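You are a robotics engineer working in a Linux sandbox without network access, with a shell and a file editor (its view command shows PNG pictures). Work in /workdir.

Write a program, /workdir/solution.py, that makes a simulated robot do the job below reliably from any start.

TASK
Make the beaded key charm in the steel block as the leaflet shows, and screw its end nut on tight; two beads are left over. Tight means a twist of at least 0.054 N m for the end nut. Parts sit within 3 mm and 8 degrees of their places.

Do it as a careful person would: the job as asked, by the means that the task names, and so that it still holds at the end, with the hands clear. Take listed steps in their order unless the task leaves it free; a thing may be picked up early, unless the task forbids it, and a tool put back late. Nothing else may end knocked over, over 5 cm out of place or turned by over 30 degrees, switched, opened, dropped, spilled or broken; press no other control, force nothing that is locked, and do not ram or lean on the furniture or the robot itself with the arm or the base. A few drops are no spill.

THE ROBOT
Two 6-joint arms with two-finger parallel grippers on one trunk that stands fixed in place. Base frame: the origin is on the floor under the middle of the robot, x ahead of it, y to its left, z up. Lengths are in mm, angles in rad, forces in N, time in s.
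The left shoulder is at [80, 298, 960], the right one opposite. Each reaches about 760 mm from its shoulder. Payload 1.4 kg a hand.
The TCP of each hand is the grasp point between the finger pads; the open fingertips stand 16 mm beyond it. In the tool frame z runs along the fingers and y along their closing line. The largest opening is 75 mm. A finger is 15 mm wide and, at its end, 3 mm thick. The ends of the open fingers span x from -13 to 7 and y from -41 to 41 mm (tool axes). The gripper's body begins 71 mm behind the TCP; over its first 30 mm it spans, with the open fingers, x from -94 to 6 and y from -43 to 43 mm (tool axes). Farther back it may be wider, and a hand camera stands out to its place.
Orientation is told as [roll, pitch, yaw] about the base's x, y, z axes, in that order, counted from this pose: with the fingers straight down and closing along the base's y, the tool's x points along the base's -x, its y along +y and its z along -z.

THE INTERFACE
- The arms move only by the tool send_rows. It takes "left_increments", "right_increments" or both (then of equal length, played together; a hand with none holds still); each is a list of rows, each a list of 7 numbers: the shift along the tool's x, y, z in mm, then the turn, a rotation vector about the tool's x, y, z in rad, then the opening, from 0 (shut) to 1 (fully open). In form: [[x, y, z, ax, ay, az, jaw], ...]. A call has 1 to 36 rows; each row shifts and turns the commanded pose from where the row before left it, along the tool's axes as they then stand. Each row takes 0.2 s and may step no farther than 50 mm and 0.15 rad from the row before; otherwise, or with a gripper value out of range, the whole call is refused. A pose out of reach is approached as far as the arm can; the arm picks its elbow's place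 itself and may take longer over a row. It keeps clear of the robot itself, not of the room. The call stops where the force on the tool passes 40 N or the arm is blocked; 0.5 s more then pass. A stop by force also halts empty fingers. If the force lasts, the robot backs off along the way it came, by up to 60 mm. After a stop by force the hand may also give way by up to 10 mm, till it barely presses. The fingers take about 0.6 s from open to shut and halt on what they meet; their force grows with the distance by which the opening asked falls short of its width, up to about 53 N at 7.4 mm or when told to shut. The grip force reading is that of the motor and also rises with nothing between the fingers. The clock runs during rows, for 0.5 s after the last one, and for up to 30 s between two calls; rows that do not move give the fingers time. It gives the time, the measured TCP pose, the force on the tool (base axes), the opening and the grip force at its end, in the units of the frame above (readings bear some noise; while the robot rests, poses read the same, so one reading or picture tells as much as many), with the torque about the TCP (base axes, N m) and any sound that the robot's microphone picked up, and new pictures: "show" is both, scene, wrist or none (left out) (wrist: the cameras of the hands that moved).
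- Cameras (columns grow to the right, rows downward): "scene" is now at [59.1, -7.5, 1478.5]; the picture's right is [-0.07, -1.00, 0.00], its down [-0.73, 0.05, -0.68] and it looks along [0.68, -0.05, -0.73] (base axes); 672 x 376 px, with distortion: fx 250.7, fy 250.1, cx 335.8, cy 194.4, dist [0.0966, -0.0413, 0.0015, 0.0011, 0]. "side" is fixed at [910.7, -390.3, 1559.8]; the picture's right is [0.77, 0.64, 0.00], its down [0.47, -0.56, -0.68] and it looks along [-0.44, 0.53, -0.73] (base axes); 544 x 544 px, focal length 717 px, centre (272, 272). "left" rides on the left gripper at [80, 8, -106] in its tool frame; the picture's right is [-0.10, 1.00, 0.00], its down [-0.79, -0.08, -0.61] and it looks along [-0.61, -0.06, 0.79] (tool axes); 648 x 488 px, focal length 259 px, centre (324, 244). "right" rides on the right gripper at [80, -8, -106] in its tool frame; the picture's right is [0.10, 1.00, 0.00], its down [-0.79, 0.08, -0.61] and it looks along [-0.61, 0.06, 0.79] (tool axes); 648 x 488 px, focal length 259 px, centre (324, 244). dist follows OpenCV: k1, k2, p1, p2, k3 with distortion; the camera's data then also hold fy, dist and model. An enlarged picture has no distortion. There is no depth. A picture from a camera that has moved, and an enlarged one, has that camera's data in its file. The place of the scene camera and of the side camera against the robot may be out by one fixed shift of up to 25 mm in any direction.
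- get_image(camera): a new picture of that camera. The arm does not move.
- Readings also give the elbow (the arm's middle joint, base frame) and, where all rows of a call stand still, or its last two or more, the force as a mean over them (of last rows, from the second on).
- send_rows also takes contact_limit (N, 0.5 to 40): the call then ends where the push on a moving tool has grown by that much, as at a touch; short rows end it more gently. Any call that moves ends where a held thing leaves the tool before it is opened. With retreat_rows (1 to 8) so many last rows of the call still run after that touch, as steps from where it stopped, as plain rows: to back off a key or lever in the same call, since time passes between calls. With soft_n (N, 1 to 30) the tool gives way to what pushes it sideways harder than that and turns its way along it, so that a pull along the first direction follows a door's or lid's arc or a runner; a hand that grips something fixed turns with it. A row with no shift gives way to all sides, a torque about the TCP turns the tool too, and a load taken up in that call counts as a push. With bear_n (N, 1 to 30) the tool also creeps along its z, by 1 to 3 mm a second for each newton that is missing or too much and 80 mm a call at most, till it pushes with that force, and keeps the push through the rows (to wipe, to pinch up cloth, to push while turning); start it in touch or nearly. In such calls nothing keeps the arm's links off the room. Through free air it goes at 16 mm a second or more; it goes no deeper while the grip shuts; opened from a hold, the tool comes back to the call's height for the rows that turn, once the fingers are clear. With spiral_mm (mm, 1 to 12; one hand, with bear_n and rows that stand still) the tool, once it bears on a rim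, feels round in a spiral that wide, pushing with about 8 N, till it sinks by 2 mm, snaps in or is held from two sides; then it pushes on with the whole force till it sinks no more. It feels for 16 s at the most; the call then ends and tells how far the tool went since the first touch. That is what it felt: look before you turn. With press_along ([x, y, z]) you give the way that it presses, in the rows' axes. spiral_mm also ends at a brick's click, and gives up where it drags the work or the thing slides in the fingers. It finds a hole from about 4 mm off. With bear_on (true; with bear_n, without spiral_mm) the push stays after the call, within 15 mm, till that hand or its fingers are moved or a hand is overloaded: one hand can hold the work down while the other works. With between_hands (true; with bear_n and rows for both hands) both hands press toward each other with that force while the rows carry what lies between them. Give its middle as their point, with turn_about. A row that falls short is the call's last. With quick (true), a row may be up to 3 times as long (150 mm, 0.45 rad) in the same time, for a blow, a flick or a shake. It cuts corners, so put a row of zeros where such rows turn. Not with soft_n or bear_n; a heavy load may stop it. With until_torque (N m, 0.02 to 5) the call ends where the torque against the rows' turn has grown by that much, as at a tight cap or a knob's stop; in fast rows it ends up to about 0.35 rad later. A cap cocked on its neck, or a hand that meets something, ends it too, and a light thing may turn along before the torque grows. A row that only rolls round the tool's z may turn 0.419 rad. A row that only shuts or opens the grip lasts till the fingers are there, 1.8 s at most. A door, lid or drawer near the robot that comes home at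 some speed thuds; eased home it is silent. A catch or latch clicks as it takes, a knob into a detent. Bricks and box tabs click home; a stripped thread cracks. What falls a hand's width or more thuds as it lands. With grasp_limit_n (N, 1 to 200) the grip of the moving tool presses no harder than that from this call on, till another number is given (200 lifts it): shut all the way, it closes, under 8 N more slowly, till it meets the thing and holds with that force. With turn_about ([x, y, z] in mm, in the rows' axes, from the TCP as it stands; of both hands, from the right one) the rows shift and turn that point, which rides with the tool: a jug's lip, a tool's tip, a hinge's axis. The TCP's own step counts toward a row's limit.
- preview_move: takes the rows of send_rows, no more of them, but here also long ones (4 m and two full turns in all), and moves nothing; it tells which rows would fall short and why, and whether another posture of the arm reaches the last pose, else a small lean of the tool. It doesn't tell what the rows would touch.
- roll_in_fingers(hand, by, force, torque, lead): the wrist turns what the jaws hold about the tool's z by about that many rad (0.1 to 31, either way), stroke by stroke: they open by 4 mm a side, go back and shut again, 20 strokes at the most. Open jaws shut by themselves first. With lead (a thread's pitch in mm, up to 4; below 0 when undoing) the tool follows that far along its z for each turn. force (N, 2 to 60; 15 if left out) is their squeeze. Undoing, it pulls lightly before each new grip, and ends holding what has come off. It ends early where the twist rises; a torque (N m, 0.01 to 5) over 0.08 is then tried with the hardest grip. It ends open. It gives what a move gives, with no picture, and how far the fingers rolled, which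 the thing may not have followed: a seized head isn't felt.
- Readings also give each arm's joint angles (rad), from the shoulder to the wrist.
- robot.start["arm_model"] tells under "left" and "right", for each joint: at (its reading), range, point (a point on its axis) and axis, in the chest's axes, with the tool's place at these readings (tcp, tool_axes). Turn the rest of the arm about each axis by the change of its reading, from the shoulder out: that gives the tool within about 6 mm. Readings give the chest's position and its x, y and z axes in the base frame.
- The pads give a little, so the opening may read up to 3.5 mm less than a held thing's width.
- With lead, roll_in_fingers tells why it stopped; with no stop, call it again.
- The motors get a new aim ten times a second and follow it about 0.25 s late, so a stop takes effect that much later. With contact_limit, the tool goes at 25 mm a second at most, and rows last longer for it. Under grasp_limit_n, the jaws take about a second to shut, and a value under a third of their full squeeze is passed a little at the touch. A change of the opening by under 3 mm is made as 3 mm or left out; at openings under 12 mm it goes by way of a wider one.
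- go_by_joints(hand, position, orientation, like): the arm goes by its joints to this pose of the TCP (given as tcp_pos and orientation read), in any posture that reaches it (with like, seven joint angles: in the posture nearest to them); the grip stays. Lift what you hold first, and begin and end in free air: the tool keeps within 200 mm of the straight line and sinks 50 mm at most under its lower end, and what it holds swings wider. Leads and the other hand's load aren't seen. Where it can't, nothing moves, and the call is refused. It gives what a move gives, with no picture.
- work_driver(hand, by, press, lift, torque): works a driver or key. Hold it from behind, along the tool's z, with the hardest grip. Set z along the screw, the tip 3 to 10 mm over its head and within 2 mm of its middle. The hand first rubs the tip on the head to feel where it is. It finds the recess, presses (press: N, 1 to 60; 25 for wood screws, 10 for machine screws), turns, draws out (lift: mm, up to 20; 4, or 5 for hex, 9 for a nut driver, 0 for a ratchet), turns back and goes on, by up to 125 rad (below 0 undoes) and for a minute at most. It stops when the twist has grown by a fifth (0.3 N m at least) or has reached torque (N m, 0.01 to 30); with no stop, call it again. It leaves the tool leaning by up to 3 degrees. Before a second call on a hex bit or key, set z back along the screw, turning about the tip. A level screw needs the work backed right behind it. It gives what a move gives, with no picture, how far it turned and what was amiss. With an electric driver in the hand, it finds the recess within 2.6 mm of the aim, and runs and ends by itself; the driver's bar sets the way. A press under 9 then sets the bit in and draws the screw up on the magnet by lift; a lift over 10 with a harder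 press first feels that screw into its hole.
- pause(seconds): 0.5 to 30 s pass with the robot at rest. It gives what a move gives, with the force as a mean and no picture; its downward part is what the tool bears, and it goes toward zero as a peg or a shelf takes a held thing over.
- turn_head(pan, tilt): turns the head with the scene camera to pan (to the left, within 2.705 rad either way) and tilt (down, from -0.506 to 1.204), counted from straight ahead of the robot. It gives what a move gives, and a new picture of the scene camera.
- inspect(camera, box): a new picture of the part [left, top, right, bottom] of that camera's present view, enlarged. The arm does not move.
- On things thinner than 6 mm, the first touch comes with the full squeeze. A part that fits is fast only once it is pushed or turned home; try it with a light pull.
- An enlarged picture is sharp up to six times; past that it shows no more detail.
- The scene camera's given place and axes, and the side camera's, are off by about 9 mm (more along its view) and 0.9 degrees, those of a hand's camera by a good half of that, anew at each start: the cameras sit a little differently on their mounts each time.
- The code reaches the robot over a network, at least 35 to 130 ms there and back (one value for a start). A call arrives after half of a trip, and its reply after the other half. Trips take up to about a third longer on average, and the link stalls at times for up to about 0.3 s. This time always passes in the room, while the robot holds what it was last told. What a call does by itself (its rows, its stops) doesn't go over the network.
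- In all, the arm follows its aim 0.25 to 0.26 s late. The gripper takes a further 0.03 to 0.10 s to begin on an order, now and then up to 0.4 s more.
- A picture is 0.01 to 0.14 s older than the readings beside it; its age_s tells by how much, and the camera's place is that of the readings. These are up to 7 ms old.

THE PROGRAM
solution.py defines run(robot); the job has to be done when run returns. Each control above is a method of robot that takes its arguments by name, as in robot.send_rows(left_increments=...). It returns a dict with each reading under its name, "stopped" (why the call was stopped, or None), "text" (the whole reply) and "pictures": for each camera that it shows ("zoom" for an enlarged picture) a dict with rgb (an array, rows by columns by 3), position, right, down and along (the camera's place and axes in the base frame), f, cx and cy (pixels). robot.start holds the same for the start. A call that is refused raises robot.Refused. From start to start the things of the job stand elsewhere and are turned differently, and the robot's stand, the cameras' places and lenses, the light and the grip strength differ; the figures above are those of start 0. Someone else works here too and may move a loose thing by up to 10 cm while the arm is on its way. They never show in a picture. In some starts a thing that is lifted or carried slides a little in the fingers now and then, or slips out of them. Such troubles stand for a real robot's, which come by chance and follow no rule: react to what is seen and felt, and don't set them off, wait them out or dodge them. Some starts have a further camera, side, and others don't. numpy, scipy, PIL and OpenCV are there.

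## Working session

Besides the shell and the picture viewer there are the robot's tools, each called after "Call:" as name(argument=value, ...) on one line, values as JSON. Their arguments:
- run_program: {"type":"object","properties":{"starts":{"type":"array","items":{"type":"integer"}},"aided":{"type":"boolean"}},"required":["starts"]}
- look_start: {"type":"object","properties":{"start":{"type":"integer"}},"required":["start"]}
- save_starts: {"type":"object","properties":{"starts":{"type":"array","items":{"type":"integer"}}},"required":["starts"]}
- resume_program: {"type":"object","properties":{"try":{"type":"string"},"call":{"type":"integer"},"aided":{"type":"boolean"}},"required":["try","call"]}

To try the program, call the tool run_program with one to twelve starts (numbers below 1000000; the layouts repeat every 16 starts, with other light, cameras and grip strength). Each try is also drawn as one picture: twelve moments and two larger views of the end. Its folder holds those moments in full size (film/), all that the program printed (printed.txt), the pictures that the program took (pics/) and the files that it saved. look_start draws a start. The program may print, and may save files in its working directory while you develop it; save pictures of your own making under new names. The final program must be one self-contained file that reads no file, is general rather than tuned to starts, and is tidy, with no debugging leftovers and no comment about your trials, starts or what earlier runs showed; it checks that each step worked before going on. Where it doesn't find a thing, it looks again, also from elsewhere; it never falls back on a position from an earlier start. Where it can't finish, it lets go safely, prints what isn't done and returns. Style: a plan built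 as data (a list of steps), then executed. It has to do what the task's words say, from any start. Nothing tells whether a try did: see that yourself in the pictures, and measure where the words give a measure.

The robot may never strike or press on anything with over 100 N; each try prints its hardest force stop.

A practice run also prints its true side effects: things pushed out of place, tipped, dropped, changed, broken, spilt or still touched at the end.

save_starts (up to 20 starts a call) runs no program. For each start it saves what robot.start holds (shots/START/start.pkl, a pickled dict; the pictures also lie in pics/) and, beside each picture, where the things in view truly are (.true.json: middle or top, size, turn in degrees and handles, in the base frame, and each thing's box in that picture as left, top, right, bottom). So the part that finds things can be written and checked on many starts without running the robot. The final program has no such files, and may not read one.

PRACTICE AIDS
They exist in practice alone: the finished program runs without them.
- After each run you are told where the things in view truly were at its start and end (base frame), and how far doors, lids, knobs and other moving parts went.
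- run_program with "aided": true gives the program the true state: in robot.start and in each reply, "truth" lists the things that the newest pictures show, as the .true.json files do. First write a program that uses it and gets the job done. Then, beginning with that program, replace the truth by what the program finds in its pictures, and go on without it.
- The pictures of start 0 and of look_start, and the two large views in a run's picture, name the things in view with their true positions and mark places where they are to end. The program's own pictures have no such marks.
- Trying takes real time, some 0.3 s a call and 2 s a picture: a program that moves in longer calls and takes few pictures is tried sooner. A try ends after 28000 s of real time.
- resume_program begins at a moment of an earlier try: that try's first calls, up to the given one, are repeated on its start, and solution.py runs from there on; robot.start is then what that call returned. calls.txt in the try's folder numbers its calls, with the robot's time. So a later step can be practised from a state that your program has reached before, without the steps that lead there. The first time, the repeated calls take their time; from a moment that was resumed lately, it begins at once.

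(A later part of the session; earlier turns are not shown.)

```bash
cd /workdir && cat src/10_geometry.py src/20_vision.py
```

```text
"""Makes the beaded key charm: bar into the block, seven beads onto it, end nut screwed tight.

The head camera finds the things. Each arm's true geometry is then measured against the block and
the boards. Every part is measured again from close by before it is taken, and once more in the
fingers, by both hand cameras, before it is put in its place. Lengths are in mm.
"""
from contextlib import suppress
from dataclasses import dataclass, field
from functools import cached_property, lru_cache

import cv2
import numpy as np
from numpy.lib.stride_tricks import sliding_window_view
from scipy.optimize import linear_sum_assignment
from scipy.spatial.distance import cdist
from scipy.spatial.transform import Rotation

# ---------------------------------------------------------------------------------- geometry

EYE = np.eye(3)
UP = EYE[2]
DOWNWARD = np.diag([-1.0, 1.0, -1.0])
TABLE = 740.0
rad = np.radians


class Trouble(Exception):
    """A step did not work; it may work when it is tried afresh."""


class Setback(Trouble):
    """The step before has come undone."""


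def norm(v):
    return np.linalg.norm(v, axis=-1)


def unit(v):
    return v / np.maximum(norm(v), 1e-9)[..., None]


def dot(a, b):
    return (a * b).sum(-1)


def rotate(R, v):
    return np.einsum('...ij,...j->...i', R, v)


def about(axis, angle):
    """Turns about the x (0), y (1) or z (2) axis, by one angle or by an array of them."""
    R = np.zeros(np.shape(angle) + (3, 3))
    i, j = (axis + 1) % 3, (axis + 2) % 3
    R[..., axis, axis] = 1
    R[..., i, i] = R[..., j, j] = np.cos(angle)
    R[..., j, i] = np.sin(angle)
    R[..., i, j] = -R[..., j, i]
    return R


def turn(vector):
    return Rotation.from_rotvec(vector).as_matrix()


def turn_of(R):
    return Rotation.from_matrix(R).as_rotvec()


def swing(a, b):
    """The shortest turn that takes the direction a to the direction b."""
    axis = np.cross(a, b)
    return turn(unit(axis) * np.arctan2(norm(axis), dot(a, b))[..., None])


def degrees_between(a, b):
    return np.degrees(np.arccos(np.clip(dot(unit(a), unit(b)), -1, 1)))


def heading(v):
    return np.arctan2(v[..., 1], v[..., 0])


def hand(yaw, lean, roll=0.0):
    """Tool axes for fingers that lean out of the vertical toward the heading yaw (all in rad)."""
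    return about(2, yaw) @ about(1, -np.asarray(lean)) @ about(0, roll) @ DOWNWARD


def grid(*ranges):
    """All combinations of the ranges, as one flat array for each."""
    return [g.ravel() for g in np.meshgrid(*ranges, indexing='ij')]


class Pose:
    """A rigid frame, or an array of them: place p and axes R."""

    def __init__(self, p, R=EYE):
        p, R = np.asarray(p, float), np.asarray(R, float)
        count = np.broadcast_shapes(p.shape[:-1], R.shape[:-2])
        self.p, self.R = np.broadcast_to(p, count + (3,)), np.broadcast_to(R, count + (3, 3))

    def __matmul__(self, other):
        return Pose(self.p + rotate(self.R, other.p), self.R @ other.R)

    def __getitem__(self, index):
        return Pose(self.p[index], self.R[index])

    def __len__(self):
        return len(self.p)

    @property
    def z(self):
        return self.R[..., 2]

    def inverse(self):
        back = np.swapaxes(self.R, -1, -2)
        return Pose(-rotate(back, self.p), back)

    def at(self, point):
        return self.p + rotate(self.R, np.asarray(point, float))

    def place(self, points):
        return self.p[..., None, :] + points @ np.swapaxes(self.R, -1, -2)

    def local(self, points):
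        return (points - self.p) @ self.R

    def moved(self, shift):
        return Pose(self.p + shift, self.R)

    def turned(self, R, centre):
        return Pose(centre + rotate(R, self.p - centre), R @ self.R)

    def nudged(self, step):
        """Shifted by step[:3] and turned by step[3:], both in the frame's own axes."""
        return self @ Pose(step[:3], turn(step[3:]))

    def toward(self, other, share):
        return Pose(self.p + share * (other.p - self.p), self.R @ turn(share * turn_of(self.R.T @ other.R)))


# ---------------------------------------------------------------------------------- the arms

SIDES = {'left': 1, 'right': -1}
SHOULDER, UPPER_ARM, FOREARM, WRIST = 20.0, 264.0, np.array([245.0, 0, 60]), 74.0
FLANGE_TO_TCP = np.array([-44.0, 0, -166.3])
JOINT_LOW = np.array([-2.0, -1.536, -1.536, -3.107, -1.536, -2.059])
JOINT_HIGH = np.array([2.0, 2.059, 1.3, -0.035, 1.536, 2.059])
FULL_OPENING = 75.0


def arm_base(side):
    return np.array([60.0, 300.0 * SIDES[side], 960.0])


def arm_chain(side, q):
    """Shoulder, elbow, both wrist joints and the tool's pose at the joint angles q."""
    R = about(2, q[..., 0])
    points = [arm_base(side) + SHOULDER * R[..., 0]]
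    for joint, link in ((1, UPPER_ARM * UP), (2, FOREARM), (3, -WRIST * UP)):
        R = R @ about(1, q[..., joint])
        points.append(points[-1] + R @ link)
    R = R @ about(0, q[..., 4]) @ about(2, q[..., 5])
    return points, Pose(points[-1] + R @ FLANGE_TO_TCP, R @ DOWNWARD)


def tool_at(side, q):
    return arm_chain(side, q)[1]


def joints_for(side, tool):
    """Joint angles, elbow up, that put the tool at a pose; nan where it is out of reach."""
    wrist = tool.at(FLANGE_TO_TCP) - arm_base(side)
    yaw = heading(wrist)
    M = about(2, -yaw) @ tool.R @ DOWNWARD
    pitch = np.arctan2(M[..., 0, 2], M[..., 2, 2])
    out = norm(wrist[..., :2]) - SHOULDER + WRIST * np.sin(pitch)
    rise = wrist[..., 2] + WRIST * np.cos(pitch)
    forearm = norm(FOREARM)
    cosine = (out ** 2 + rise ** 2 - UPPER_ARM ** 2 - forearm ** 2) / (2 * UPPER_ARM * forearm)
    bend = np.arccos(np.where(np.abs(cosine) <= 1, cosine, np.nan))
    shoulder = np.arctan2(out, rise) - np.arctan2(forearm * np.sin(bend), UPPER_ARM + forearm * np.cos(bend))
    elbow = bend - np.arctan2(FOREARM[0], FOREARM[2])
    return np.stack([yaw, shoulder, elbow, pitch - shoulder - elbow, np.arcsin(np.clip(-M[..., 1, 2], -1, 1)),
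                     np.arctan2(M[..., 1, 0], M[..., 1, 1])], -1)


def joint_room(q, stretched=-0.95):
    """How far, in rad, the tightest joint is from its limit, or the elbow from the angle that counts as stretched."""
    low = np.where(np.arange(6) == 2, stretched, JOINT_LOW)
    return np.nan_to_num(np.minimum(q - low, JOINT_HIGH - q).min(-1), nan=-1.0)


@dataclass
class Calibration:
    """How an arm truly stands against what its readings tell, and where its camera (eye) sits on the tool."""
    side: str
    eye: Pose
    errors: np.ndarray = field(default_factory=lambda: np.zeros(17))
    SPREAD = np.r_[rad([1, 1, 1, 3, 3, 3]), 10, 10, 10, rad([0.6, 0.6]), 2.5, 2.5, 2.5, rad([0.5, 0.5, 0.5])]

    def __post_init__(self):
        self.offsets, shift, tilt, slip, twist = np.split(self.errors, [6, 9, 11, 14])
        self.base = Pose(shift).turned(turn([*tilt, 0]), arm_base(self.side))
        self.twist = Pose(slip, turn(twist))

    def tool(self, q):
        return self.base @ tool_at(self.side, q + self.offsets) @ self.twist

    def joints(self, tool):
        return joints_for(self.side, self.base.inverse() @ tool @ self.twist.inverse()) - self.offsets

    def camera(self, q):
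        return self.tool(q) @ self.eye


# ---------------------------------------------------------------------------------- pictures

CHANNELS = np.array([[1 / 3, 1 / 3, 1 / 3], [0.7, -0.7, 0], [0.35, 0.35, -0.7]], np.float32)
DIRECTIONS = 24
FAINT = 0.06


def sample(image, uv):
    """The image between its pixels; zero outside it."""
    shape = uv.shape[:-1] + image.shape[2:]
    if not uv.size:
        return np.zeros(shape)
    return cv2.remap(image, uv.reshape(len(uv), -1, 2).astype(np.float32), None, cv2.INTER_LINEAR).reshape(shape)


def camera_pose(picture):
    axes = np.array([picture['right'], picture['down'], picture['along']], float).T
    left, _, right = np.linalg.svd(axes)
    return Pose(picture['position'], left @ right)


class View:
    """A picture without distortion, the pose of its camera, and which of its pixels are of use."""

    def __init__(self, rgb, pose, f, centre, free=None):
        self.rgb, self.pose, self.f, self.centre = rgb, pose, f, np.asarray(centre, float)
        self.free = np.ones(rgb.shape[:2], np.float32) if free is None else free

    @classmethod
    def of(cls, picture, pose):
        return cls(picture['rgb'].astype(np.float32), pose, picture['f'], [picture['cx'] - 0.5, picture['cy'] - 0.5])

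    def project(self, points):
        local = self.pose.local(points)
        return self.centre + self.f * local[..., :2] / np.maximum(local[..., 2:], 1)

    def ray(self, uv):
        flat = (uv - self.centre) / self.f
        return np.concatenate([flat, np.ones_like(flat[..., :1])], -1) @ self.pose.R.T

    def on_level(self, uv, height):
        ray = self.ray(uv)
        return self.pose.p + ray * ((height - self.pose.p[2]) / np.minimum(ray[..., 2], -1e-3))[..., None]

    def scale(self, point):
        """Pixels to the mm at that point."""
        return self.f / max(self.pose.local(point)[2], 1.0)

    def shows(self, points):
        return sample(self.free, self.project(np.reshape(points, (-1, 3)))) > 0.5

    def without(self, solids, margin):
        """The view less the pixels that these convex things, grown by a margin in mm, take."""
        free = self.free.copy()
        for solid in solids:
            solid = solid[self.pose.local(solid)[:, 2] > 5]
            if len(solid) > 2:
                outline = cv2.convexHull(np.round(self.project(solid)).astype(np.int32))
                cv2.fillConvexPoly(free, outline, 0)
                cv2.polylines(free, [outline], True, 0, int(2 * margin * self.scale(solid.mean(0))) + 1)
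        return View(self.rgb, self.pose, self.f, self.centre, free)

    def patch(self, point, size, scale, R=None):
        """What the camera would show round a point if it faced it, or had the axes R; size in mm."""
        R = swing(self.pose.z, unit(point - self.pose.p)) @ self.pose.R if R is None else R
        pose = Pose(self.pose.p, R)
        local = pose.local(point)
        scale = min(scale, self.scale(point) * 1.3)
        width, height = (np.broadcast_to(size, 2) * scale).astype(int)
        out = View(np.zeros((height, width, 3), np.float32), pose, scale * local[2],
                   np.array([width, height]) / 2 - scale * local[:2])
        uv = self.project(pose.p + 100 * out.ray(np.stack(np.meshgrid(np.arange(width), np.arange(height)), -1)))
        blur = 0.4 * self.scale(point) / scale
        out.rgb = sample(cv2.GaussianBlur(self.rgb, (0, 0), blur) if blur > 0.5 else self.rgb, uv)
        out.free = (sample(self.free, uv) > 0.99).astype(np.float32)
        return out

    @cached_property
    def slopes(self):
        """The picture's gradients along u and v, scaled to the height of a step; and its brightness."""
        image = cv2.GaussianBlur(self.rgb @ CHANNELS.T, (0, 0), 0.8)
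        usable = cv2.erode(self.free, np.ones((5, 5)))[..., None]
        du, dv = (0.4 * usable * cv2.Sobel(image, cv2.CV_32F, *order) for order in ((1, 0), (0, 1)))
        return du, dv, cv2.GaussianBlur(image[..., 0], (0, 0), 3) + 25

    @cached_property
    def evidence(self):
        """How much each pixel speaks for an edge: [any or bright side known, direction, v, u]."""
        du, dv, level = self.slopes
        total = np.sqrt(dot(du, du) + dot(dv, dv)) + 1e-6
        crest = cv2.dilate(total, np.ones((5, 5)))
        ridge = total / (crest + FAINT * level)
        maps = np.empty((2, DIRECTIONS) + total.shape, np.float32)
        for k in range(DIRECTIONS):
            angle = 2 * np.pi * k / DIRECTIONS
            across = du * float(np.cos(angle)) + dv * float(np.sin(angle))
            maps[0, k] = ridge * (norm(across) / total) ** 8
            maps[1, k] = maps[0, k] * np.sign(across[..., 0])
        return (maps - 0.2) * self.free


# ---------------------------------------------------------------------------------- shapes

@dataclass
class Edges:
    """Short pieces of edge. A sided one is brighter to its right; faces tell when it is in sight."""
    ends: np.ndarray
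    weight: np.ndarray
    sided: np.ndarray
    faces: np.ndarray

    def __getitem__(self, index):
        return Edges(self.ends[index], self.weight[index], self.sided[index], self.faces[index])

    @staticmethod
    def along(path, faces, weight=1.0, sided=False, step=1.0):
        """The pieces of a path of points, between faces with these normals (one pair for each leg)."""
        path = np.asarray(path, float)
        lengths = norm(np.diff(path, axis=0))
        marks = np.r_[0, np.cumsum(lengths)]
        at = np.linspace(0, marks[-1], max(int(marks[-1] / step), 1) + 1)
        points = np.stack([np.interp(at, marks, column) for column in path.T], -1)
        legs = np.searchsorted(marks, (at[1:] + at[:-1]) / 2) - 1
        return Edges(np.stack([points[:-1], points[1:]], 1), np.full(len(legs), weight), np.full(len(legs), sided),
                     np.broadcast_to(faces, (len(lengths), 2, 3))[legs])

    @staticmethod
    def joined(many):
        return Edges(*(np.concatenate([getattr(e, name) for e in many])
                       for name in ('ends', 'weight', 'sided', 'faces')))


@dataclass
class Shape:
    """What can be seen of a thing: the outlines of convex solids, stacked along z, and marks such as creases."""
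    solids: list
    marks: list = field(default_factory=list)
    step: float = 1.0
    dark: bool = False

    @cached_property
    def all_marks(self):
        return Edges.joined(self.marks)

    @cached_property
    def points(self):
        return np.concatenate(self.solids or [self.all_marks.ends[:, 0]])

    def edges(self, view, pose):
        """The pieces in sight, with their middles and normals in the picture; the weight goes by length."""
        eye, found, hulls = pose.local(view.pose.p), [], []
        for solid in self.solids:
            corners = view.project(pose.place(solid))
            order = cv2.convexHull(corners.astype(np.float32), returnPoints=False)[:, 0]
            hulls.append(corners[np.r_[order, order[0]]])
            found.append(Edges.along(solid[np.r_[order, order[0]]], UP, sided=self.dark, step=self.step))
        if self.marks:
            marks = self.all_marks
            found.append(marks[dot(marks.faces, unit(eye - marks.ends[:, :1])).min(1) > 0.12])
        edges = Edges.joined(found)
        uv = view.project(pose.place(edges.ends))
        for solid, hull in zip(self.solids, hulls) if len(hulls) > 1 else ():
            low, high, z = solid[:, 2].min(), solid[:, 2].max(), edges.ends[:, 0, 2]
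            beyond = (z < low + 0.01) & (eye[2] > low) | (z > high - 0.01) & (eye[2] < high)
            inside = dot(uv.mean(1)[:, None] - hull[1:], unit(np.diff(hull, axis=0)[:, ::-1] * [1, -1])).max(1) < -1
            edges, uv = edges[~(beyond & inside)], uv[~(beyond & inside)]
        run = uv[:, 1] - uv[:, 0]
        edges.weight = edges.weight * norm(run) / view.scale(pose.p)
        return edges, uv.mean(1), unit(run[:, ::-1] * [1, -1])


def ring(radius, z, sides=32):
    """A closed polygon about the z axis, clockwise from above; radius is that of its flats."""
    angle = -2 * np.pi * (np.arange(sides + 1) + 0.5) / sides
    reach = radius / np.cos(np.pi / sides) if sides < 16 else radius
    return np.stack([reach * np.cos(angle), reach * np.sin(angle), np.full(sides + 1, z)], -1)


def rectangle(length, width, z):
    return ring(0.5, z, 4) * [length, width, 1]


def prism(length, width, low, high):
    return np.concatenate([rectangle(length, width, low), rectangle(length, width, high)])


def lathe(profile, sides=32):
    return np.concatenate([ring(radius, z, sides) for radius, z in profile])


def creases(rings, weight, step=1.0):
    """The creases of a solid that is made of these rings, from the bottom up, and has flat ends."""
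    rings = np.array(rings)
    walls = unit(np.cross(np.diff(rings, axis=0)[:, :-1], np.diff(rings, axis=1)[:-1]))
    caps = np.broadcast_to(UP, walls.shape[1:])[None]
    normals = np.concatenate([-caps, walls, caps])
    marks = [Edges.along(path, np.stack(normals[k:k + 2], 1), weight, step=step) for k, path in enumerate(rings)]
    if walls.shape[1] < 16:
        marks += [Edges.along(rings[:, k], walls[:, [k - 1, k]], weight, step=step) for k in range(walls.shape[1])]
    return marks


def mouth(path, end, weight=1.5, step=0.7):
    """The rim of a dark opening in the upper (end 1) or lower (-1) face."""
    return Edges.along(path[::end], end * UP, weight, True, step)


# ---------------------------------------------------------------------------------- finding and fitting

def search(view, shape, poses, reach):
    """Slides the shape over the picture by up to reach mm (or so far across and so far down), in each of the poses.

    Gives the best score for each, and the poses shifted to where they had it.
    """
    pixels = (np.broadcast_to(reach, 2) * view.scale(poses.p[0])).astype(int)
    padded = np.pad(view.evidence, [(0, 0), (0, 0)] + [(n + 1, n + 1) for n in pixels[::-1]])
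    windows = sliding_window_view(padded, 2 * pixels[::-1] + 1, axis=(2, 3))
    limit = np.array(windows.shape[3:1:-1]) - 1
    scores, shifts = np.zeros(len(poses)), np.zeros((len(poses), 3))
    for k in range(len(poses)):
        edges, uv, normal = shape.edges(view, poses[k])
        u, v = np.clip(np.round(uv).astype(int) + 1, 0, limit).T
        direction = np.round(heading(normal) * DIRECTIONS / (2 * np.pi)).astype(int) % DIRECTIONS
        total = np.tensordot(edges.weight.astype(np.float32), windows[edges.sided.astype(int), direction, v, u], 1)
        _, scores[k], _, where = cv2.minMaxLoc(total)
        shifts[k, :2] = (np.array(where) - pixels) / view.scale(poses.p[k])
    return scores, poses.moved(shifts @ view.pose.R.T)


@dataclass
class Match:
    """Points of a shape and the picture's edges that they belong on."""
    view: View
    points: np.ndarray
    targets: np.ndarray
    normals: np.ndarray
    weight: np.ndarray
    length: float

    def misses(self, pose):
        return dot(self.view.project(pose.place(self.points)) - self.targets, self.normals)

    def support(self, pose):
        """The length of edge, in mm, that the picture bears out."""
        return (self.weight * np.exp(-0.5 * self.misses(pose) ** 2)).sum()


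def match(view, shape, pose, reach):
    """For each piece of the shape's edges, the likeliest edge in the picture within reach pixels."""
    edges, uv, normal = shape.edges(view, pose)
    steps = np.arange(-reach - 1, reach + 1.1, 0.5)
    line = uv[:, None] + steps[:, None] * normal[:, None]
    du, dv, level = (sample(image, line) for image in view.slopes)
    across = du * normal[:, None, :1] + dv * normal[:, None, 1:]
    strength = norm(across)
    merit = strength / (strength + FAINT * level + 1e-6) * (strength ** 2 / (dot(du, du) + dot(dv, dv) + 1e-6)) ** 4
    merit[edges.sided[:, None] & (across[..., 0] < 0)] = 0
    before, here, after = strength[:, :-2], strength[:, 1:-1], strength[:, 2:]
    merit = merit[:, 1:-1] * ((here >= before) & (here > after))
    best = np.arange(len(uv)), (merit * np.exp(-0.5 * (steps[1:-1] / reach) ** 2)).argmax(1)
    offset = steps[1:-1][best[1]] + 0.25 * ((after - before) / np.maximum(2 * here - before - after, 1e-6))[best]
    return Match(view, edges.ends.mean(1), uv + offset[:, None] * normal, normal, edges.weight * merit[best],
                 (edges.weight * sample(view.free, uv)).sum())


def solve(misses, weight, x, spread, noise, rounds=3):
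    """Robust least squares in x, which is expected near 0 with the given spread."""
    for _ in range(rounds):
        error = misses(x)
        slope = np.stack([misses(x + 1e-4 * s * e) - error for s, e in zip(spread, np.eye(len(x)))], 1) / 1e-4
        step = np.zeros(len(x))
        for _ in range(4):
            trust = weight / (noise ** 2 + (error + slope @ step) ** 2)
            step = -np.linalg.solve(slope.T @ (trust[:, None] * slope) + np.eye(len(x)),
                                    slope.T @ (trust * error) + x / spread)
        x = x + step * spread
    return x


def fit(sights, poses, spread, reaches=(6, 4, 2.5, 1.5)):
    """Draws shapes onto the edges of pictures. sights are pairs of view and shape; poses(x) has a pose for each."""
    spread = np.asarray(spread, float)
    x = np.zeros(len(spread))
    for reach in reaches:
        matches = [match(view, shape, pose, reach) for (view, shape), pose in zip(sights, poses(x))]
        weight = np.concatenate([m.weight / (4 * shape.step) for m, (_, shape) in zip(matches, sights)])
        x = solve(lambda x: np.concatenate([m.misses(pose) for m, pose in zip(matches, poses(x))]),
                  weight, x, spread, reach / 3, rounds=1)
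    return x, matches


@dataclass
class Seen:
    """A thing as several views show it: its pose in each, and the share of its edges that each bears out."""
    views: list
    poses: Pose
    quality: np.ndarray
    score: float

    @property
    def sights(self):
        return unit(self.poses.p - np.array([view.pose.p for view in self.views]))


def observe(views, shape, guesses, reach, freedom=0.12, tries=4):
    """Finds a shape, turned alike in all views, within reach mm of one of the guessed poses.

    reach is one number, or for each view so far across and so far down.
    """
    points = guesses[::max(len(guesses) // 20, 1)].place(shape.points).reshape(-1, 3)
    middle = (points.min(0) + points.max(0)) / 2
    size = 2 * (norm(points - middle).max() + np.max(reach) + 3)
    fine = [view.patch(middle, size, 6) for view in views]
    found = [search(view.patch(middle, size, 2.5), shape, guesses, its_reach)
             for view, its_reach in zip(fine, np.broadcast_to(reach, (len(views), 2)))]
    totals = sum(scores for scores, _ in found)
    results = []
    for _ in range(min(tries, len(guesses))):
        best = totals.argmax()
        totals[np.einsum('kij,ij->k', guesses.R, guesses.R[best]) > 1 + 2 * np.cos(2 * freedom)] -= 1e3
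        start = Pose([poses.p[best] for _, poses in found], guesses.R[best])
        axes = np.array([view.pose.R for view in fine])

        def poses(x):
            return Pose(start.p + rotate(axes, x[3:].reshape(-1, 3)), turn(x[:3]) @ start.R)

        x, matches = fit([(view, shape) for view in fine], poses, np.r_[[freedom] * 3, [2, 2, 3] * len(views)])
        support = np.array([m.support(pose) for m, pose in zip(matches, poses(x))])
        length = np.array([m.length for m in matches])
        results.append(Seen(fine, poses(x), support / np.maximum(length, 20), (support - 0.2 * length).sum()))
    return max(results, key=lambda seen: seen.score)


def fuse(points, directions, along, across):
    """The likeliest place, from points that are each known to within along in their direction and across else."""
    outer = directions[:, :, None] * directions[:, None, :]
    trust = outer / np.reshape(along, (-1, 1, 1)) ** 2 + (EYE - outer) / np.reshape(across, (-1, 1, 1)) ** 2
    return np.linalg.solve(trust.sum(0), rotate(trust, points).sum(0))


def triangulate(points, sights):
    """Where two lines of sight through these points cross as seen from above, and how high each is there."""
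    ahead = np.linalg.solve(sights[:, :2].T * [1, -1], (points[1] - points[0])[:2])
    crossing = points + ahead[:, None] * sights
    return crossing[0, :2], crossing[:, 2]
```

```bash
cd /workdir && cat src/30_things.py src/40_survey.py src/50_calibration.py
```

```text
# ---------------------------------------------------------------------------------- the things of the job

BLOCK_SIZE, BOARD_SIZE = (80.0, 60.0, 28.0), (150.0, 130.0, 6.0)
STAND = np.array([-40.0, 37.0, 22.0])
BORE, NUT_BORE = 2.55, 2.2
SLOT = mouth(rectangle(17, 5, BLOCK_SIZE[2]), 1, 1.0, 2.0)
BLOCK = Shape([prism(*BLOCK_SIZE[:2], 0, BLOCK_SIZE[2])],
              creases([rectangle(*BLOCK_SIZE[:2], z) for z in (0, BLOCK_SIZE[2])], 1.0, 4.0) + [SLOT], 4.0)
BLOCK_TOP = Shape([rectangle(*BLOCK_SIZE)], [SLOT], 5.0)
BOARD = Shape([prism(142, 122, BOARD_SIZE[2] - 1, BOARD_SIZE[2])], step=6.0, dark=True)


def slid(pose, step):
    """A pose shifted by step[:2] on the table and turned by step[2] about the vertical."""
    return Pose(pose.p + [step[0], step[1], 0], about(2, step[2]) @ pose.R)


def hole(end, height, sides=32):
    return mouth(ring(BORE if sides > 6 else 2.3, end * (height / 2 - 0.8), sides), end)


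def chamfered(radius, height, flat, band, sides=32):
    """A bead with a straight band round its middle and a chamfer from there to each flat end."""
    rings = [ring(r, z, sides)
             for r, z in ((flat, -height / 2), (radius, -band / 2), (radius, band / 2), (flat, height / 2))]
    return Shape([np.concatenate(rings)], creases(rings, 0.6) + [hole(end, height, sides) for end in (1, -1)])


def ball(radius, height):
    angles = np.linspace(-1, 1, 11) * np.arcsin(height / 2 / radius)
    return Shape([lathe(radius * np.stack([np.cos(angles), np.sin(angles)], 1))],
                 [hole(end, height) for end in (1, -1)])


def directions(step, limit):
    """Evenly spread directions, up to limit degrees from the vertical."""
    return np.array([hand(yaw, rad(tilt))[:, 2] * -1 for tilt in np.arange(0, limit + 1, step)
                     for yaw in np.linspace(0, 2 * np.pi, max(1, round(360 / step * np.sin(rad(tilt)))),
                                            endpoint=False)])


@dataclass(eq=False)
class Kind:
    """A kind of part. Its z axis is the one that runs up the rod; width is what the fingers close on.

    The outline of a rounded one hardly tells how it is turned. slack is how far it can slide down in the fingers.
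    """
    name: str
    shape: Shape
    width: float
    height: float
    colour: tuple
    rounded: bool = False
    faceted: bool = False
    one_way: bool = False
    slack: float = 0.0

    @property
    def points(self):
        return self.shape.points

    @property
    def thinnest(self):
        return min(self.width, self.height)

    @property
    def middle(self):
        return 48 * UP * (self is BAR)

    @property
    def balls(self):
        """Balls that take it in: x, y, z, radius."""
        if self is BAR:
            return np.array([(0, 0, z, 9 if z < 10 else 3) for z in range(-8, 114, 12)], float)
        return np.array([(0, 0, 0, norm(self.points).max())])

    @cached_property
    def turns(self):
        """All ways in which it may be turned, as far as they look different."""
        axes = swing(UP, unit(directions(12.85, 180 if self.one_way else 90) + [1e-6, 0, 0]))
        return (axes[:, None] @ about(2, rad(np.arange(0, 60, 15) if self.faceted else [0]))).reshape(-1, 3, 3)


NUT_PROFILE = [(5, -7.5), (7, -6.2), (8, -3.6), (8, 2.5), (7, 5.3), (4.7, 6.8), (2.5, 7.5)]
BRASS = Kind('brass spacer bead', chamfered(8, 10, 6, 6), 15.5, 10, (0.17, -0.52, -0.25))
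BIRCH = Kind('round birch bead', ball(10.5, 18), 20.5, 18, (0.15, -0.26, -0.15), rounded=True)
TEAL = Kind('teal faceted bead', chamfered(10, 17, 6.5, 9, 6), 20, 17, (-0.82, 0.07, -0.55), faceted=True)
WHITE = Kind('white disc bead', chamfered(12.5, 11, 10.5, 7), 24.5, 11, (-0.03, 0.02, 0.3))
RED = Kind('round red bead', ball(9.5, 16), 18.5, 16, (0.95, 0.05, -0.8), rounded=True)
WALNUT = Kind('walnut barrel bead', chamfered(8, 20, 5.5, 15), 15.5, 20, (0.26, -0.15, -1.0))
BLUE = Kind('round blue bead', ball(10, 17), 19.5, 17, (-0.31, 0.58, -0.65), rounded=True)
YELLOW = Kind('yellow faceted bead', chamfered(9, 15, 5.8, 8, 6), 18, 15, (0.21, -1.06, -0.35), faceted=True)
NUT = Kind('end nut', Shape([lathe(NUT_PROFILE)], [mouth(ring(NUT_BORE, -6.7), -1)]), 15.5, 15, (0, 0, -0.2),
           rounded=True, one_way=True)

ROD, TAB, COLLAR, THREAD = 113.0, 15.7, 3.0, 7.0
PITCH, THREAD_TURNS, NUT_ENDS = 0.7, 6, 0.7


def rod(low, high=ROD):
    """The bar's rod between two heights over the underside of its collar."""
    return lathe([(2, low), (2, high - 1), (1.2, high)], 16)


def bar_shape(length):
    """The bar's tab with its eye, its collar and so much of its rod."""
    tab = np.array([rectangle(width, 4, z) for width, z in ((10, -TAB), (16, 3 - TAB), (16, 0))])
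    corners = [Edges.along(tab[:, k], np.sign(tab[0, k]) * EYE[:2]) for k in range(4)]
    eye = [Edges.along(ring(3.6, 2 * face)[:, [0, 2, 1]] - 8.3 * UP, face * EYE[1]) for face in (1, -1)]
    collar = [ring(radius, z) for radius, z in ((8, 0), (8, COLLAR - 0.6), (7.4, COLLAR))]
    return Shape([np.concatenate(tab), np.concatenate(collar), rod(COLLAR, length)],
                 corners + eye + creases(collar, 0.6))


def slot_rim(chamfer, facing):
    """The inner (facing -1) or outer (1) rim of the slot's mouth; it bounds the dark on the far or the near side."""
    path = rectangle(16.6 + 2 * chamfer, 4.7 + 2 * chamfer, chamfer - 0.4)
    return Edges.along(path, facing * unit(np.cross(UP, np.diff(path, axis=0)))[:, None], 1.0, True, 0.5)


BAR = Kind('charm bar', bar_shape(ROD), 4, ROD + TAB, (0, 0, 0), one_way=True, slack=65)
BAR_FOOT = bar_shape(30)
STANDING_BAR = Shape(BAR.shape.solids[1:], step=2.0)
LYING_BAR = Shape(BAR.shape.solids, step=3.0)
OPEN_SLOT = Shape([], [slot_rim(0, -1), slot_rim(0.4, 1)])
SEATED_BAR = Shape(BAR_FOOT.solids[1:])

BEADS = [BRASS, BIRCH, TEAL, WHITE, RED, WALNUT, BRASS]
CHARM = [BAR, *BEADS, NUT]
LEFT_OVER = [BLUE, YELLOW]


# ---------------------------------------------------------------------------------- the survey

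PLAN_AXES = about(2, np.pi / 2) @ DOWNWARD


def find_flat(view, top, shape, near, reach, boards):
    """The block or a board within reach mm of a place, from its top face: shape, pose and match. None if not there."""
    plan = view.patch(near + top.points[:, 2].max() * UP, 2 * np.array(reach) + 200, 0.35, PLAN_AXES)
    plan = plan.without([pose.place(prism(*BOARD_SIZE[:2], 0, BOARD_SIZE[2])) for _, pose, _ in boards], 4)
    scores, poses = search(plan, top, Pose(near, about(2, rad(np.arange(0, 180, 4)))), reach)
    start = poses[scores.argmax()]
    sight = unit(start.p - view.pose.p)
    x, (found,) = fit([(view, shape)], lambda x: [slid(start, x).moved(x[3] * sight)],
                      (5, 5, 0.1, 40), (5, 4, 2.5, 1.5))
    seen = found.support(slid(start, x).moved(x[3] * sight)) > 0.33 * max(found.length, 100)
    return (shape, slid(start, x), found) if seen else None


def find_landmarks(view, middle, block_near=None):
    """The block and both boards; at first the block is sought between the boards. None unless all three are there."""
    boards = []
    for _ in range(2):
        board = find_flat(view, BOARD, BOARD, middle, (480, 280), boards)
        if board is None:
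            return None
        boards.append(board)
    near = (boards[0][1].p + boards[1][1].p) / 2 if block_near is None else block_near
    block = find_flat(view, BLOCK_TOP, BLOCK, near, (120, 120), boards)
    return block and [block, *boards]


LEAFLET_CORNERS = np.array([(40, 210, 130), (0, 210, 0), (0, -210, 0), (40, -210, 130)], float)
LEAFLET = Shape([], [Edges.along(LEAFLET_CORNERS, -EYE[0], 1.0, True, 6.0)], 6.0)


def find_leaflet(view, block):
    """The pose of the middle of the leaflet's foot; None if no leaflet stands near."""
    middle = block.p + [200, 0, 0]
    plan = view.patch(middle + [100, 0, 0], (1000, 700), 0.6, PLAN_AXES)
    scores, poses = search(plan, LEAFLET, Pose(middle, about(2, rad(np.arange(-35, 36, 1.5)))), 160)
    start = poses[scores.argmax()]
    x, (found,) = fit([(view, LEAFLET)], lambda x: [slid(start, x)], (5, 5, 0.03), (4, 2.5))
    return slid(start, x) if found.weight.sum() > 0.3 * found.length else None


def colour_of(rgb, grey):
    """Redness, blueness and brightness, against the colour grey of the table."""
    red, green, blue = np.moveaxis(np.log((rgb + 10.0) / (grey + 10)), -1, 0)
    return np.stack([red - green, blue - green, (red + green + blue) / 3], -1)


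def colour_at(view, place, grey):
    u, v = grid(*[np.linspace(-5, 5, 9) * view.scale(place)] * 2)
    return colour_of(np.median(sample(view.rgb, view.project(place) + np.stack([u, v], 1)), 0), grey)


def colour_misfit(kind, colour):
    """How unlike a kind a colour is; about 1 for the right kind."""
    wanted = np.array(kind.colour)
    return norm((colour - wanted) / np.r_[0.07 + 0.17 * np.abs(wanted[:2]), 0.35])


def gleam(view):
    """How evenly a picture of a pixel to the mm brightens toward each pixel: 1 on a shiny ball, 0.5 on a line."""
    du, dv, level = view.slopes
    slope = np.stack([du[..., 0], dv[..., 0]], -1) / level[..., None]
    slope /= norm(slope)[..., None] + 0.03
    v, u = np.mgrid[-7:8, -7:8]
    distance = np.hypot(u, v)
    weight = ((distance > 1.5) & (distance < 6.5)) / np.maximum(distance, 1) ** 2
    outward = sum(cv2.filter2D(slope[..., k], -1, way * weight) for k, way in enumerate((u, v)))
    return -outward / (weight * distance).sum()


def circles(view, radii):
    """For each radius, how much speaks for a circle round each pixel."""
    evidence = np.pad(view.evidence[0], ((0, 0), (16, 16), (16, 16)))
    height, width = view.free.shape
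    totals = np.zeros((len(radii), height, width), np.float32)
    for k in range(DIRECTIONS):
        outward = about(2, 2 * np.pi * k / DIRECTIONS)[:2, 0]
        for total, (u, v) in zip(totals, np.round(16 + radii[:, None] * outward).astype(int)):
            total += evidence[k, v:v + height, u:u + width]
    return totals / DIRECTIONS


@dataclass
class Spot:
    """Where a view shows something like a kind of part, and how much speaks for it."""
    kind: Kind
    view: View
    pose: Pose
    merit: float

    def fitted(self, room):
        seen = observe([self.view], self.kind.shape, Pose(self.pose.p, self.kind.turns), 6, tries=3)
        return Spot(self.kind, self.view, room.grounded(self.kind, seen, 30), self.merit + seen.quality[0])


def find_spots(view, grey, room, kinds):
    """The spots in a view that are about as round and as large as one of the kinds, and of its colour."""
    patch = view.patch(view.on_level(np.array(view.free.shape[::-1]) / 2, TABLE), 520, 1.0)
    radii, usable = np.arange(6.5, 14, 0.75), cv2.erode(patch.free, np.ones((13, 13))) > 0
    rims, shine = circles(patch, radii), np.maximum(cv2.dilate(gleam(patch), np.ones((7, 7))) - 0.5, 0)
    colours = colour_of(cv2.medianBlur(patch.rgb.astype(np.uint8), 11), grey)
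    for kind in dict.fromkeys(kinds):
        fitting = (radii > kind.width / 2 - 1.5) & (radii < norm(kind.points).max() + 0.5)
        roundness = cv2.GaussianBlur(rims[fitting].max(0) + shine * (kind is NUT), (0, 0), 0.8)
        merit = np.where(usable, roundness - 0.06 * colour_misfit(kind, colours) ** 2, -1)
        v, u = np.nonzero((merit == cv2.dilate(merit, np.ones((9, 9)))) & (merit > -0.15) & (roundness > 0))
        places = room.on_ground(patch, np.stack([u, v], 1), 8)
        yield from (Spot(kind, view, Pose(place), value) for place, value in zip(places, merit[v, u])
                    if gaps(place, room.bounds()) > 45)


def distinct(spots, apart):
    """The spots, best first, less those that are near a better one."""
    kept = []
    for spot in sorted(spots, key=lambda s: -s.merit):
        if all(norm(spot.pose.p - other.pose.p) > apart for other in kept):
            kept.append(spot)
    return kept


def find_thread(view, tip, reach):
    """The likeliest places for the rod's tip within reach mm of a guess: a ribbed thread over a smooth shaft."""
    sight = unit(tip - view.pose.p)
    right = unit(np.cross(sight, UP))
    base = tip - THREAD * UP + 2 * np.cross(right, UP)
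    patch = view.patch(base, (2 * reach + 10, 2 * reach + 44), 8, np.stack([right, np.cross(sight, right), sight], 1))
    across = patch.scale(base)
    along = across * norm(sight[:2])
    grey = cv2.GaussianBlur(np.log(patch.rgb.mean(-1) + 25), (0, 0), 0.2 * across, sigmaY=0.5)
    ribs = np.abs(grey - cv2.GaussianBlur(grey, (1, 0), 0, sigmaY=0.3 * along))
    ribs = np.log(np.clip(cv2.GaussianBlur(ribs, (1, 0), 0, sigmaY=0.2 * along) / 0.004, 1, 10))
    ribs[cv2.erode(patch.free, np.ones((9, 5))) == 0] = 0.8

    def mean(image, middle, width, top, bottom):
        shift = np.float32([[1, 0, -middle * across], [0, 1, -(top + bottom) / 2 * along]])
        blurred = cv2.blur(image, (int(width * across) | 1, int((bottom - top) * along) | 1))
        return cv2.warpAffine(blurred, shift, image.shape[::-1])

    score = (mean(ribs, 0, 3.6, -5.5, 0) - mean(ribs, 0, 3, 0, 8)
             + (mean(ribs, 0, 3.6, -1.5, 0) - mean(ribs, 0, 3, 0, 1.5)) / 2
             + sum(1.5 * mean(patch.evidence[0, 0], side, 0.6, 0, 14) for side in (-2, 2)))
    (u, v), du, dv = np.round(patch.project(base)).astype(int), int(reach * across), int(reach * along)
    score = score[v - dv:v + dv + 1, u - du:u + du + 1]
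    v, u = np.nonzero((score == cv2.dilate(score, np.ones((2 * dv + 1, int(6 * across))))) & (score > 1.6))
    return [tip + right * (u[k] - du) / across - UP * (v[k] - dv) / along for k in np.argsort(-score[v, u])[:3]]


def find_hole(kind, view, centre):
    """The axes of a rounded part, if the view shows the sharp rim of its dark hole; else None."""
    grey = np.log(cv2.GaussianBlur(view.rgb.mean(-1), (0, 0), 0.15 * view.scale(centre)) + 10)
    axes = directions(3, 180)
    poses = Pose(centre, swing(UP, axes[dot(axes, unit(centre - view.pose.p)) > 0.3]))
    radius, z = NUT_BORE if kind is NUT else BORE, 0.8 - kind.height / 2
    inside, outside = (view.project(poses.place(ring(*rim, 16)))
                       for rim in ((radius - 0.5, z), (radius + 0.5, z - 0.4)))
    step = np.percentile((sample(grey, outside) - sample(grey, inside)) * sample(view.free, inside), 30, axis=1)
    return poses.R[step.argmax()] if step.max() > 0.3 else None


def find_standing_bar(views, boards):
    """The pose of the bar if it is in its stand, toward either end of one of the boards; else None."""
    upright = swing(UP, directions(3, 9))
    stands = [board @ Pose(STAND * [end, end, 1]) for board in boards for end in (1, -1)]
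    found = [(observe([view], STANDING_BAR, Pose(stand.p, upright), 7, 0.02, 1), stand)
             for stand in stands for view in views if view.shows([stand.p, stand.p + 50 * UP]).all()]
    seen, stand = max(found, key=lambda option: option[0].score, default=(None, None))
    return stand if seen and seen.quality[0] > 0.35 and seen.score > 35 else None


def lying(yaw, spin, tilt=93):
    return about(2, rad(yaw)) @ about(1, rad(tilt)) @ about(2, rad(spin))


def find_fallen_bar(view, before, middle):
    """The rough pose of a bar that lies on the table in this view but not in an earlier one; else None."""
    plan, old = (v.patch(middle + 9 * UP, (1100, 560), 0.7, PLAN_AXES) for v in (view, before))
    known = np.array([cv2.dilate(evidence, np.ones((3, 3))) for evidence in old.evidence[0]])
    plan.evidence = np.minimum(plan.evidence, np.maximum(plan.evidence - np.maximum(known, 0), 0))
    scores, poses = search(plan, LYING_BAR, Pose(middle + 9 * UP, lying(np.arange(0, 360, 2), 90)), (500, 230))
    return poses[scores.argmax()] if scores.max() > 15 else None


def identify(spots, kinds, room, least):
    """Shares the spots out among the kinds, leaving out those of less than the least merit.

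    Gives the spots that are parts, and the places of other good ones.
    """
    spots = [spot.fitted(room) for kind in dict.fromkeys(kinds)
             for spot in distinct([s for s in spots if s.kind is kind], 4)[:8]]
    sites = distinct(spots, 11)
    gain, best = np.zeros((len(kinds), len(sites))), {}
    for spot in spots:
        s = np.argmin([norm(site.pose.p - spot.pose.p) for site in sites])
        value = spot.merit - room.doubt(spot.kind, spot.pose.p) - least
        for k, kind in enumerate(kinds):
            if kind is spot.kind and value > gain[k, s]:
                gain[k, s], best[k, s] = value, spot
    found = [best[pair] for pair in zip(*linear_sum_assignment(-gain)) if pair in best]
    return found, [site.pose.p for site in sites
                   if site.merit > 0.6 and all(norm(site.pose.p - spot.pose.p) > 16 for spot in found)]


# ---------------------------------------------------------------------------------- measuring the robot

FINGER_OUTLINE = np.array([(-32.1, 38.3, -19.7), (-17.9, 38, -0.3), (-5.7, 38.3, 16), (6.1, 38.3, 16),
                           (6.1, 40.2, 15.9), (8.2, 44.8, -15), (10.2, 52.6, -36)])
OPEN_FINGERS = Shape([], [Edges.along((FINGER_OUTLINE * [1, s, 1])[::s], unit(EYE[0] - UP), 1.0, True)
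                          for s in (1, -1)])
HEAD_SPREAD = np.array([15, 15, 22, 0.016, 0.016, 0.016])
LANDMARK_SPREAD = np.array([40, 40, 0.1])


def find_eye(pictures, given):
    """The camera's pose on the tool, from the open fingers, which stay dark in all of its pictures."""
    view = View.of({**pictures[0], 'rgb': np.max([p['rgb'] for p in pictures], 0)}, given)
    depths = Pose(np.arange(-16, 17, 4)[:, None] * unit(given.p))
    scores, poses = search(view.patch(np.zeros(3), (170, 100), 1.8), OPEN_FINGERS, depths, 16)
    start = poses[scores.argmax()]
    x, (found,) = fit([(view, OPEN_FINGERS)], lambda x: [start.nudged(x)],
                      (4, 4, 4, 0.003, 0.001, 0.003), (4, 3, 2, 1.5))
    if found.support(start.nudged(x)) < 0.4 * found.length:
        raise Trouble('the fingers are not made out in the pictures')
    return start.nudged(x).inverse() @ given


def beyond_fingers(picture, pose):
    """A whole picture of a hand's camera, without the part where the hand itself is."""
    view = View.of(picture, pose)
    view.free[205:, 120:550] = 0
    return view


def fit_landmarks(view, landmarks, reaches, start=Pose(np.zeros(3))):
    """Matches all landmarks in one picture; start is the motion that takes them to where it shows them."""
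    def poses(x):
        moved = start @ view.pose.nudged(x[:6]) @ view.pose.inverse()
        return [moved @ slid(pose, x[6 + 3 * k:9 + 3 * k]) for k, (_, pose) in enumerate(landmarks)]

    spread = np.r_[10, 10, 10, 0.03, 0.03, 0.03, np.tile([1.0, 1.0, 0.005], len(landmarks))]
    x, matches = fit([(view, shape) for shape, _ in landmarks], poses, spread, reaches)
    return matches, np.array([m.support(pose) for m, pose in zip(matches, poses(x))])


def register(view, landmarks):
    """Matches the landmarks in a hand's picture whose pose is only roughly known."""
    block = landmarks[0][1]
    together = Shape([pose.place(shape.solids[0]) - block.p for shape, pose in landmarks], step=9.0, dark=True)
    pitch, yaw, roll, ahead = grid(rad([-7, 0, 7]), rad([-7, 0, 7]), rad(np.arange(-9, 10, 3)), (-25, 0, 25))
    cameras = view.pose @ Pose(ahead[:, None] * UP, turn(np.stack([pitch, yaw, roll], 1)))
    coarse = view.patch(view.pose.at([0, -150, 300]), (760, 300), 0.45, view.pose.R)
    scores, poses = search(coarse, together, cameras @ view.pose.inverse() @ Pose(block.p), 30)
    tries = [fit_landmarks(view, landmarks, (7, 5, 3, 2, 1.5), poses[k] @ Pose(-block.p))
             for k in np.argsort(-scores)[:5]]
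    return max(tries, key=lambda t: t[1].sum())


@dataclass
class Sighting:
    """The landmarks as one picture shows them: from the head (side None), or from an arm at the joint angles q."""
    side: str
    q: np.ndarray
    given: Pose
    matches: list


def adjust(sightings, landmarks, arms):
    """The landmarks, the head camera's error and the arms' calibrations that agree best with all sightings."""
    sides = list(arms)
    sizes = np.cumsum([6, 3 * len(landmarks)] + [len(Calibration.SPREAD)] * len(sides))[:-1]

    def unpack(x):
        head, steps, *errors = np.split(x, sizes)
        placed = [(shape, slid(pose, step)) for (shape, pose), step in zip(landmarks, steps.reshape(-1, 3))]
        return placed, head, {side: Calibration(side, arms[side].eye, e) for side, e in zip(sides, errors)}

    def misses(x):
        placed, head, fitted = unpack(x)
        found = []
        for s in sightings:
            back = (fitted[s.side].camera(s.q) if s.side else s.given.nudged(head)).inverse()
            found.append(np.concatenate([m.misses(m.view.pose @ back @ pose)
                                         for m, (_, pose) in zip(s.matches, placed)]))
        return found

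    weights = [np.concatenate([m.weight for m in s.matches]) / 50 for s in sightings]
    spread = np.concatenate([HEAD_SPREAD, np.tile(LANDMARK_SPREAD, len(landmarks))] + [Calibration.SPREAD] * len(sides))
    x = np.zeros(len(spread))
    for noise in (20, 6, 2, 1, 1):
        x = solve(lambda x: np.concatenate(misses(x)), np.concatenate(weights), x, spread, noise, rounds=1)
    return *unpack(x), np.array([(w * (np.abs(m) < 1.5)).sum() for m, w in zip(misses(x), weights)])
```

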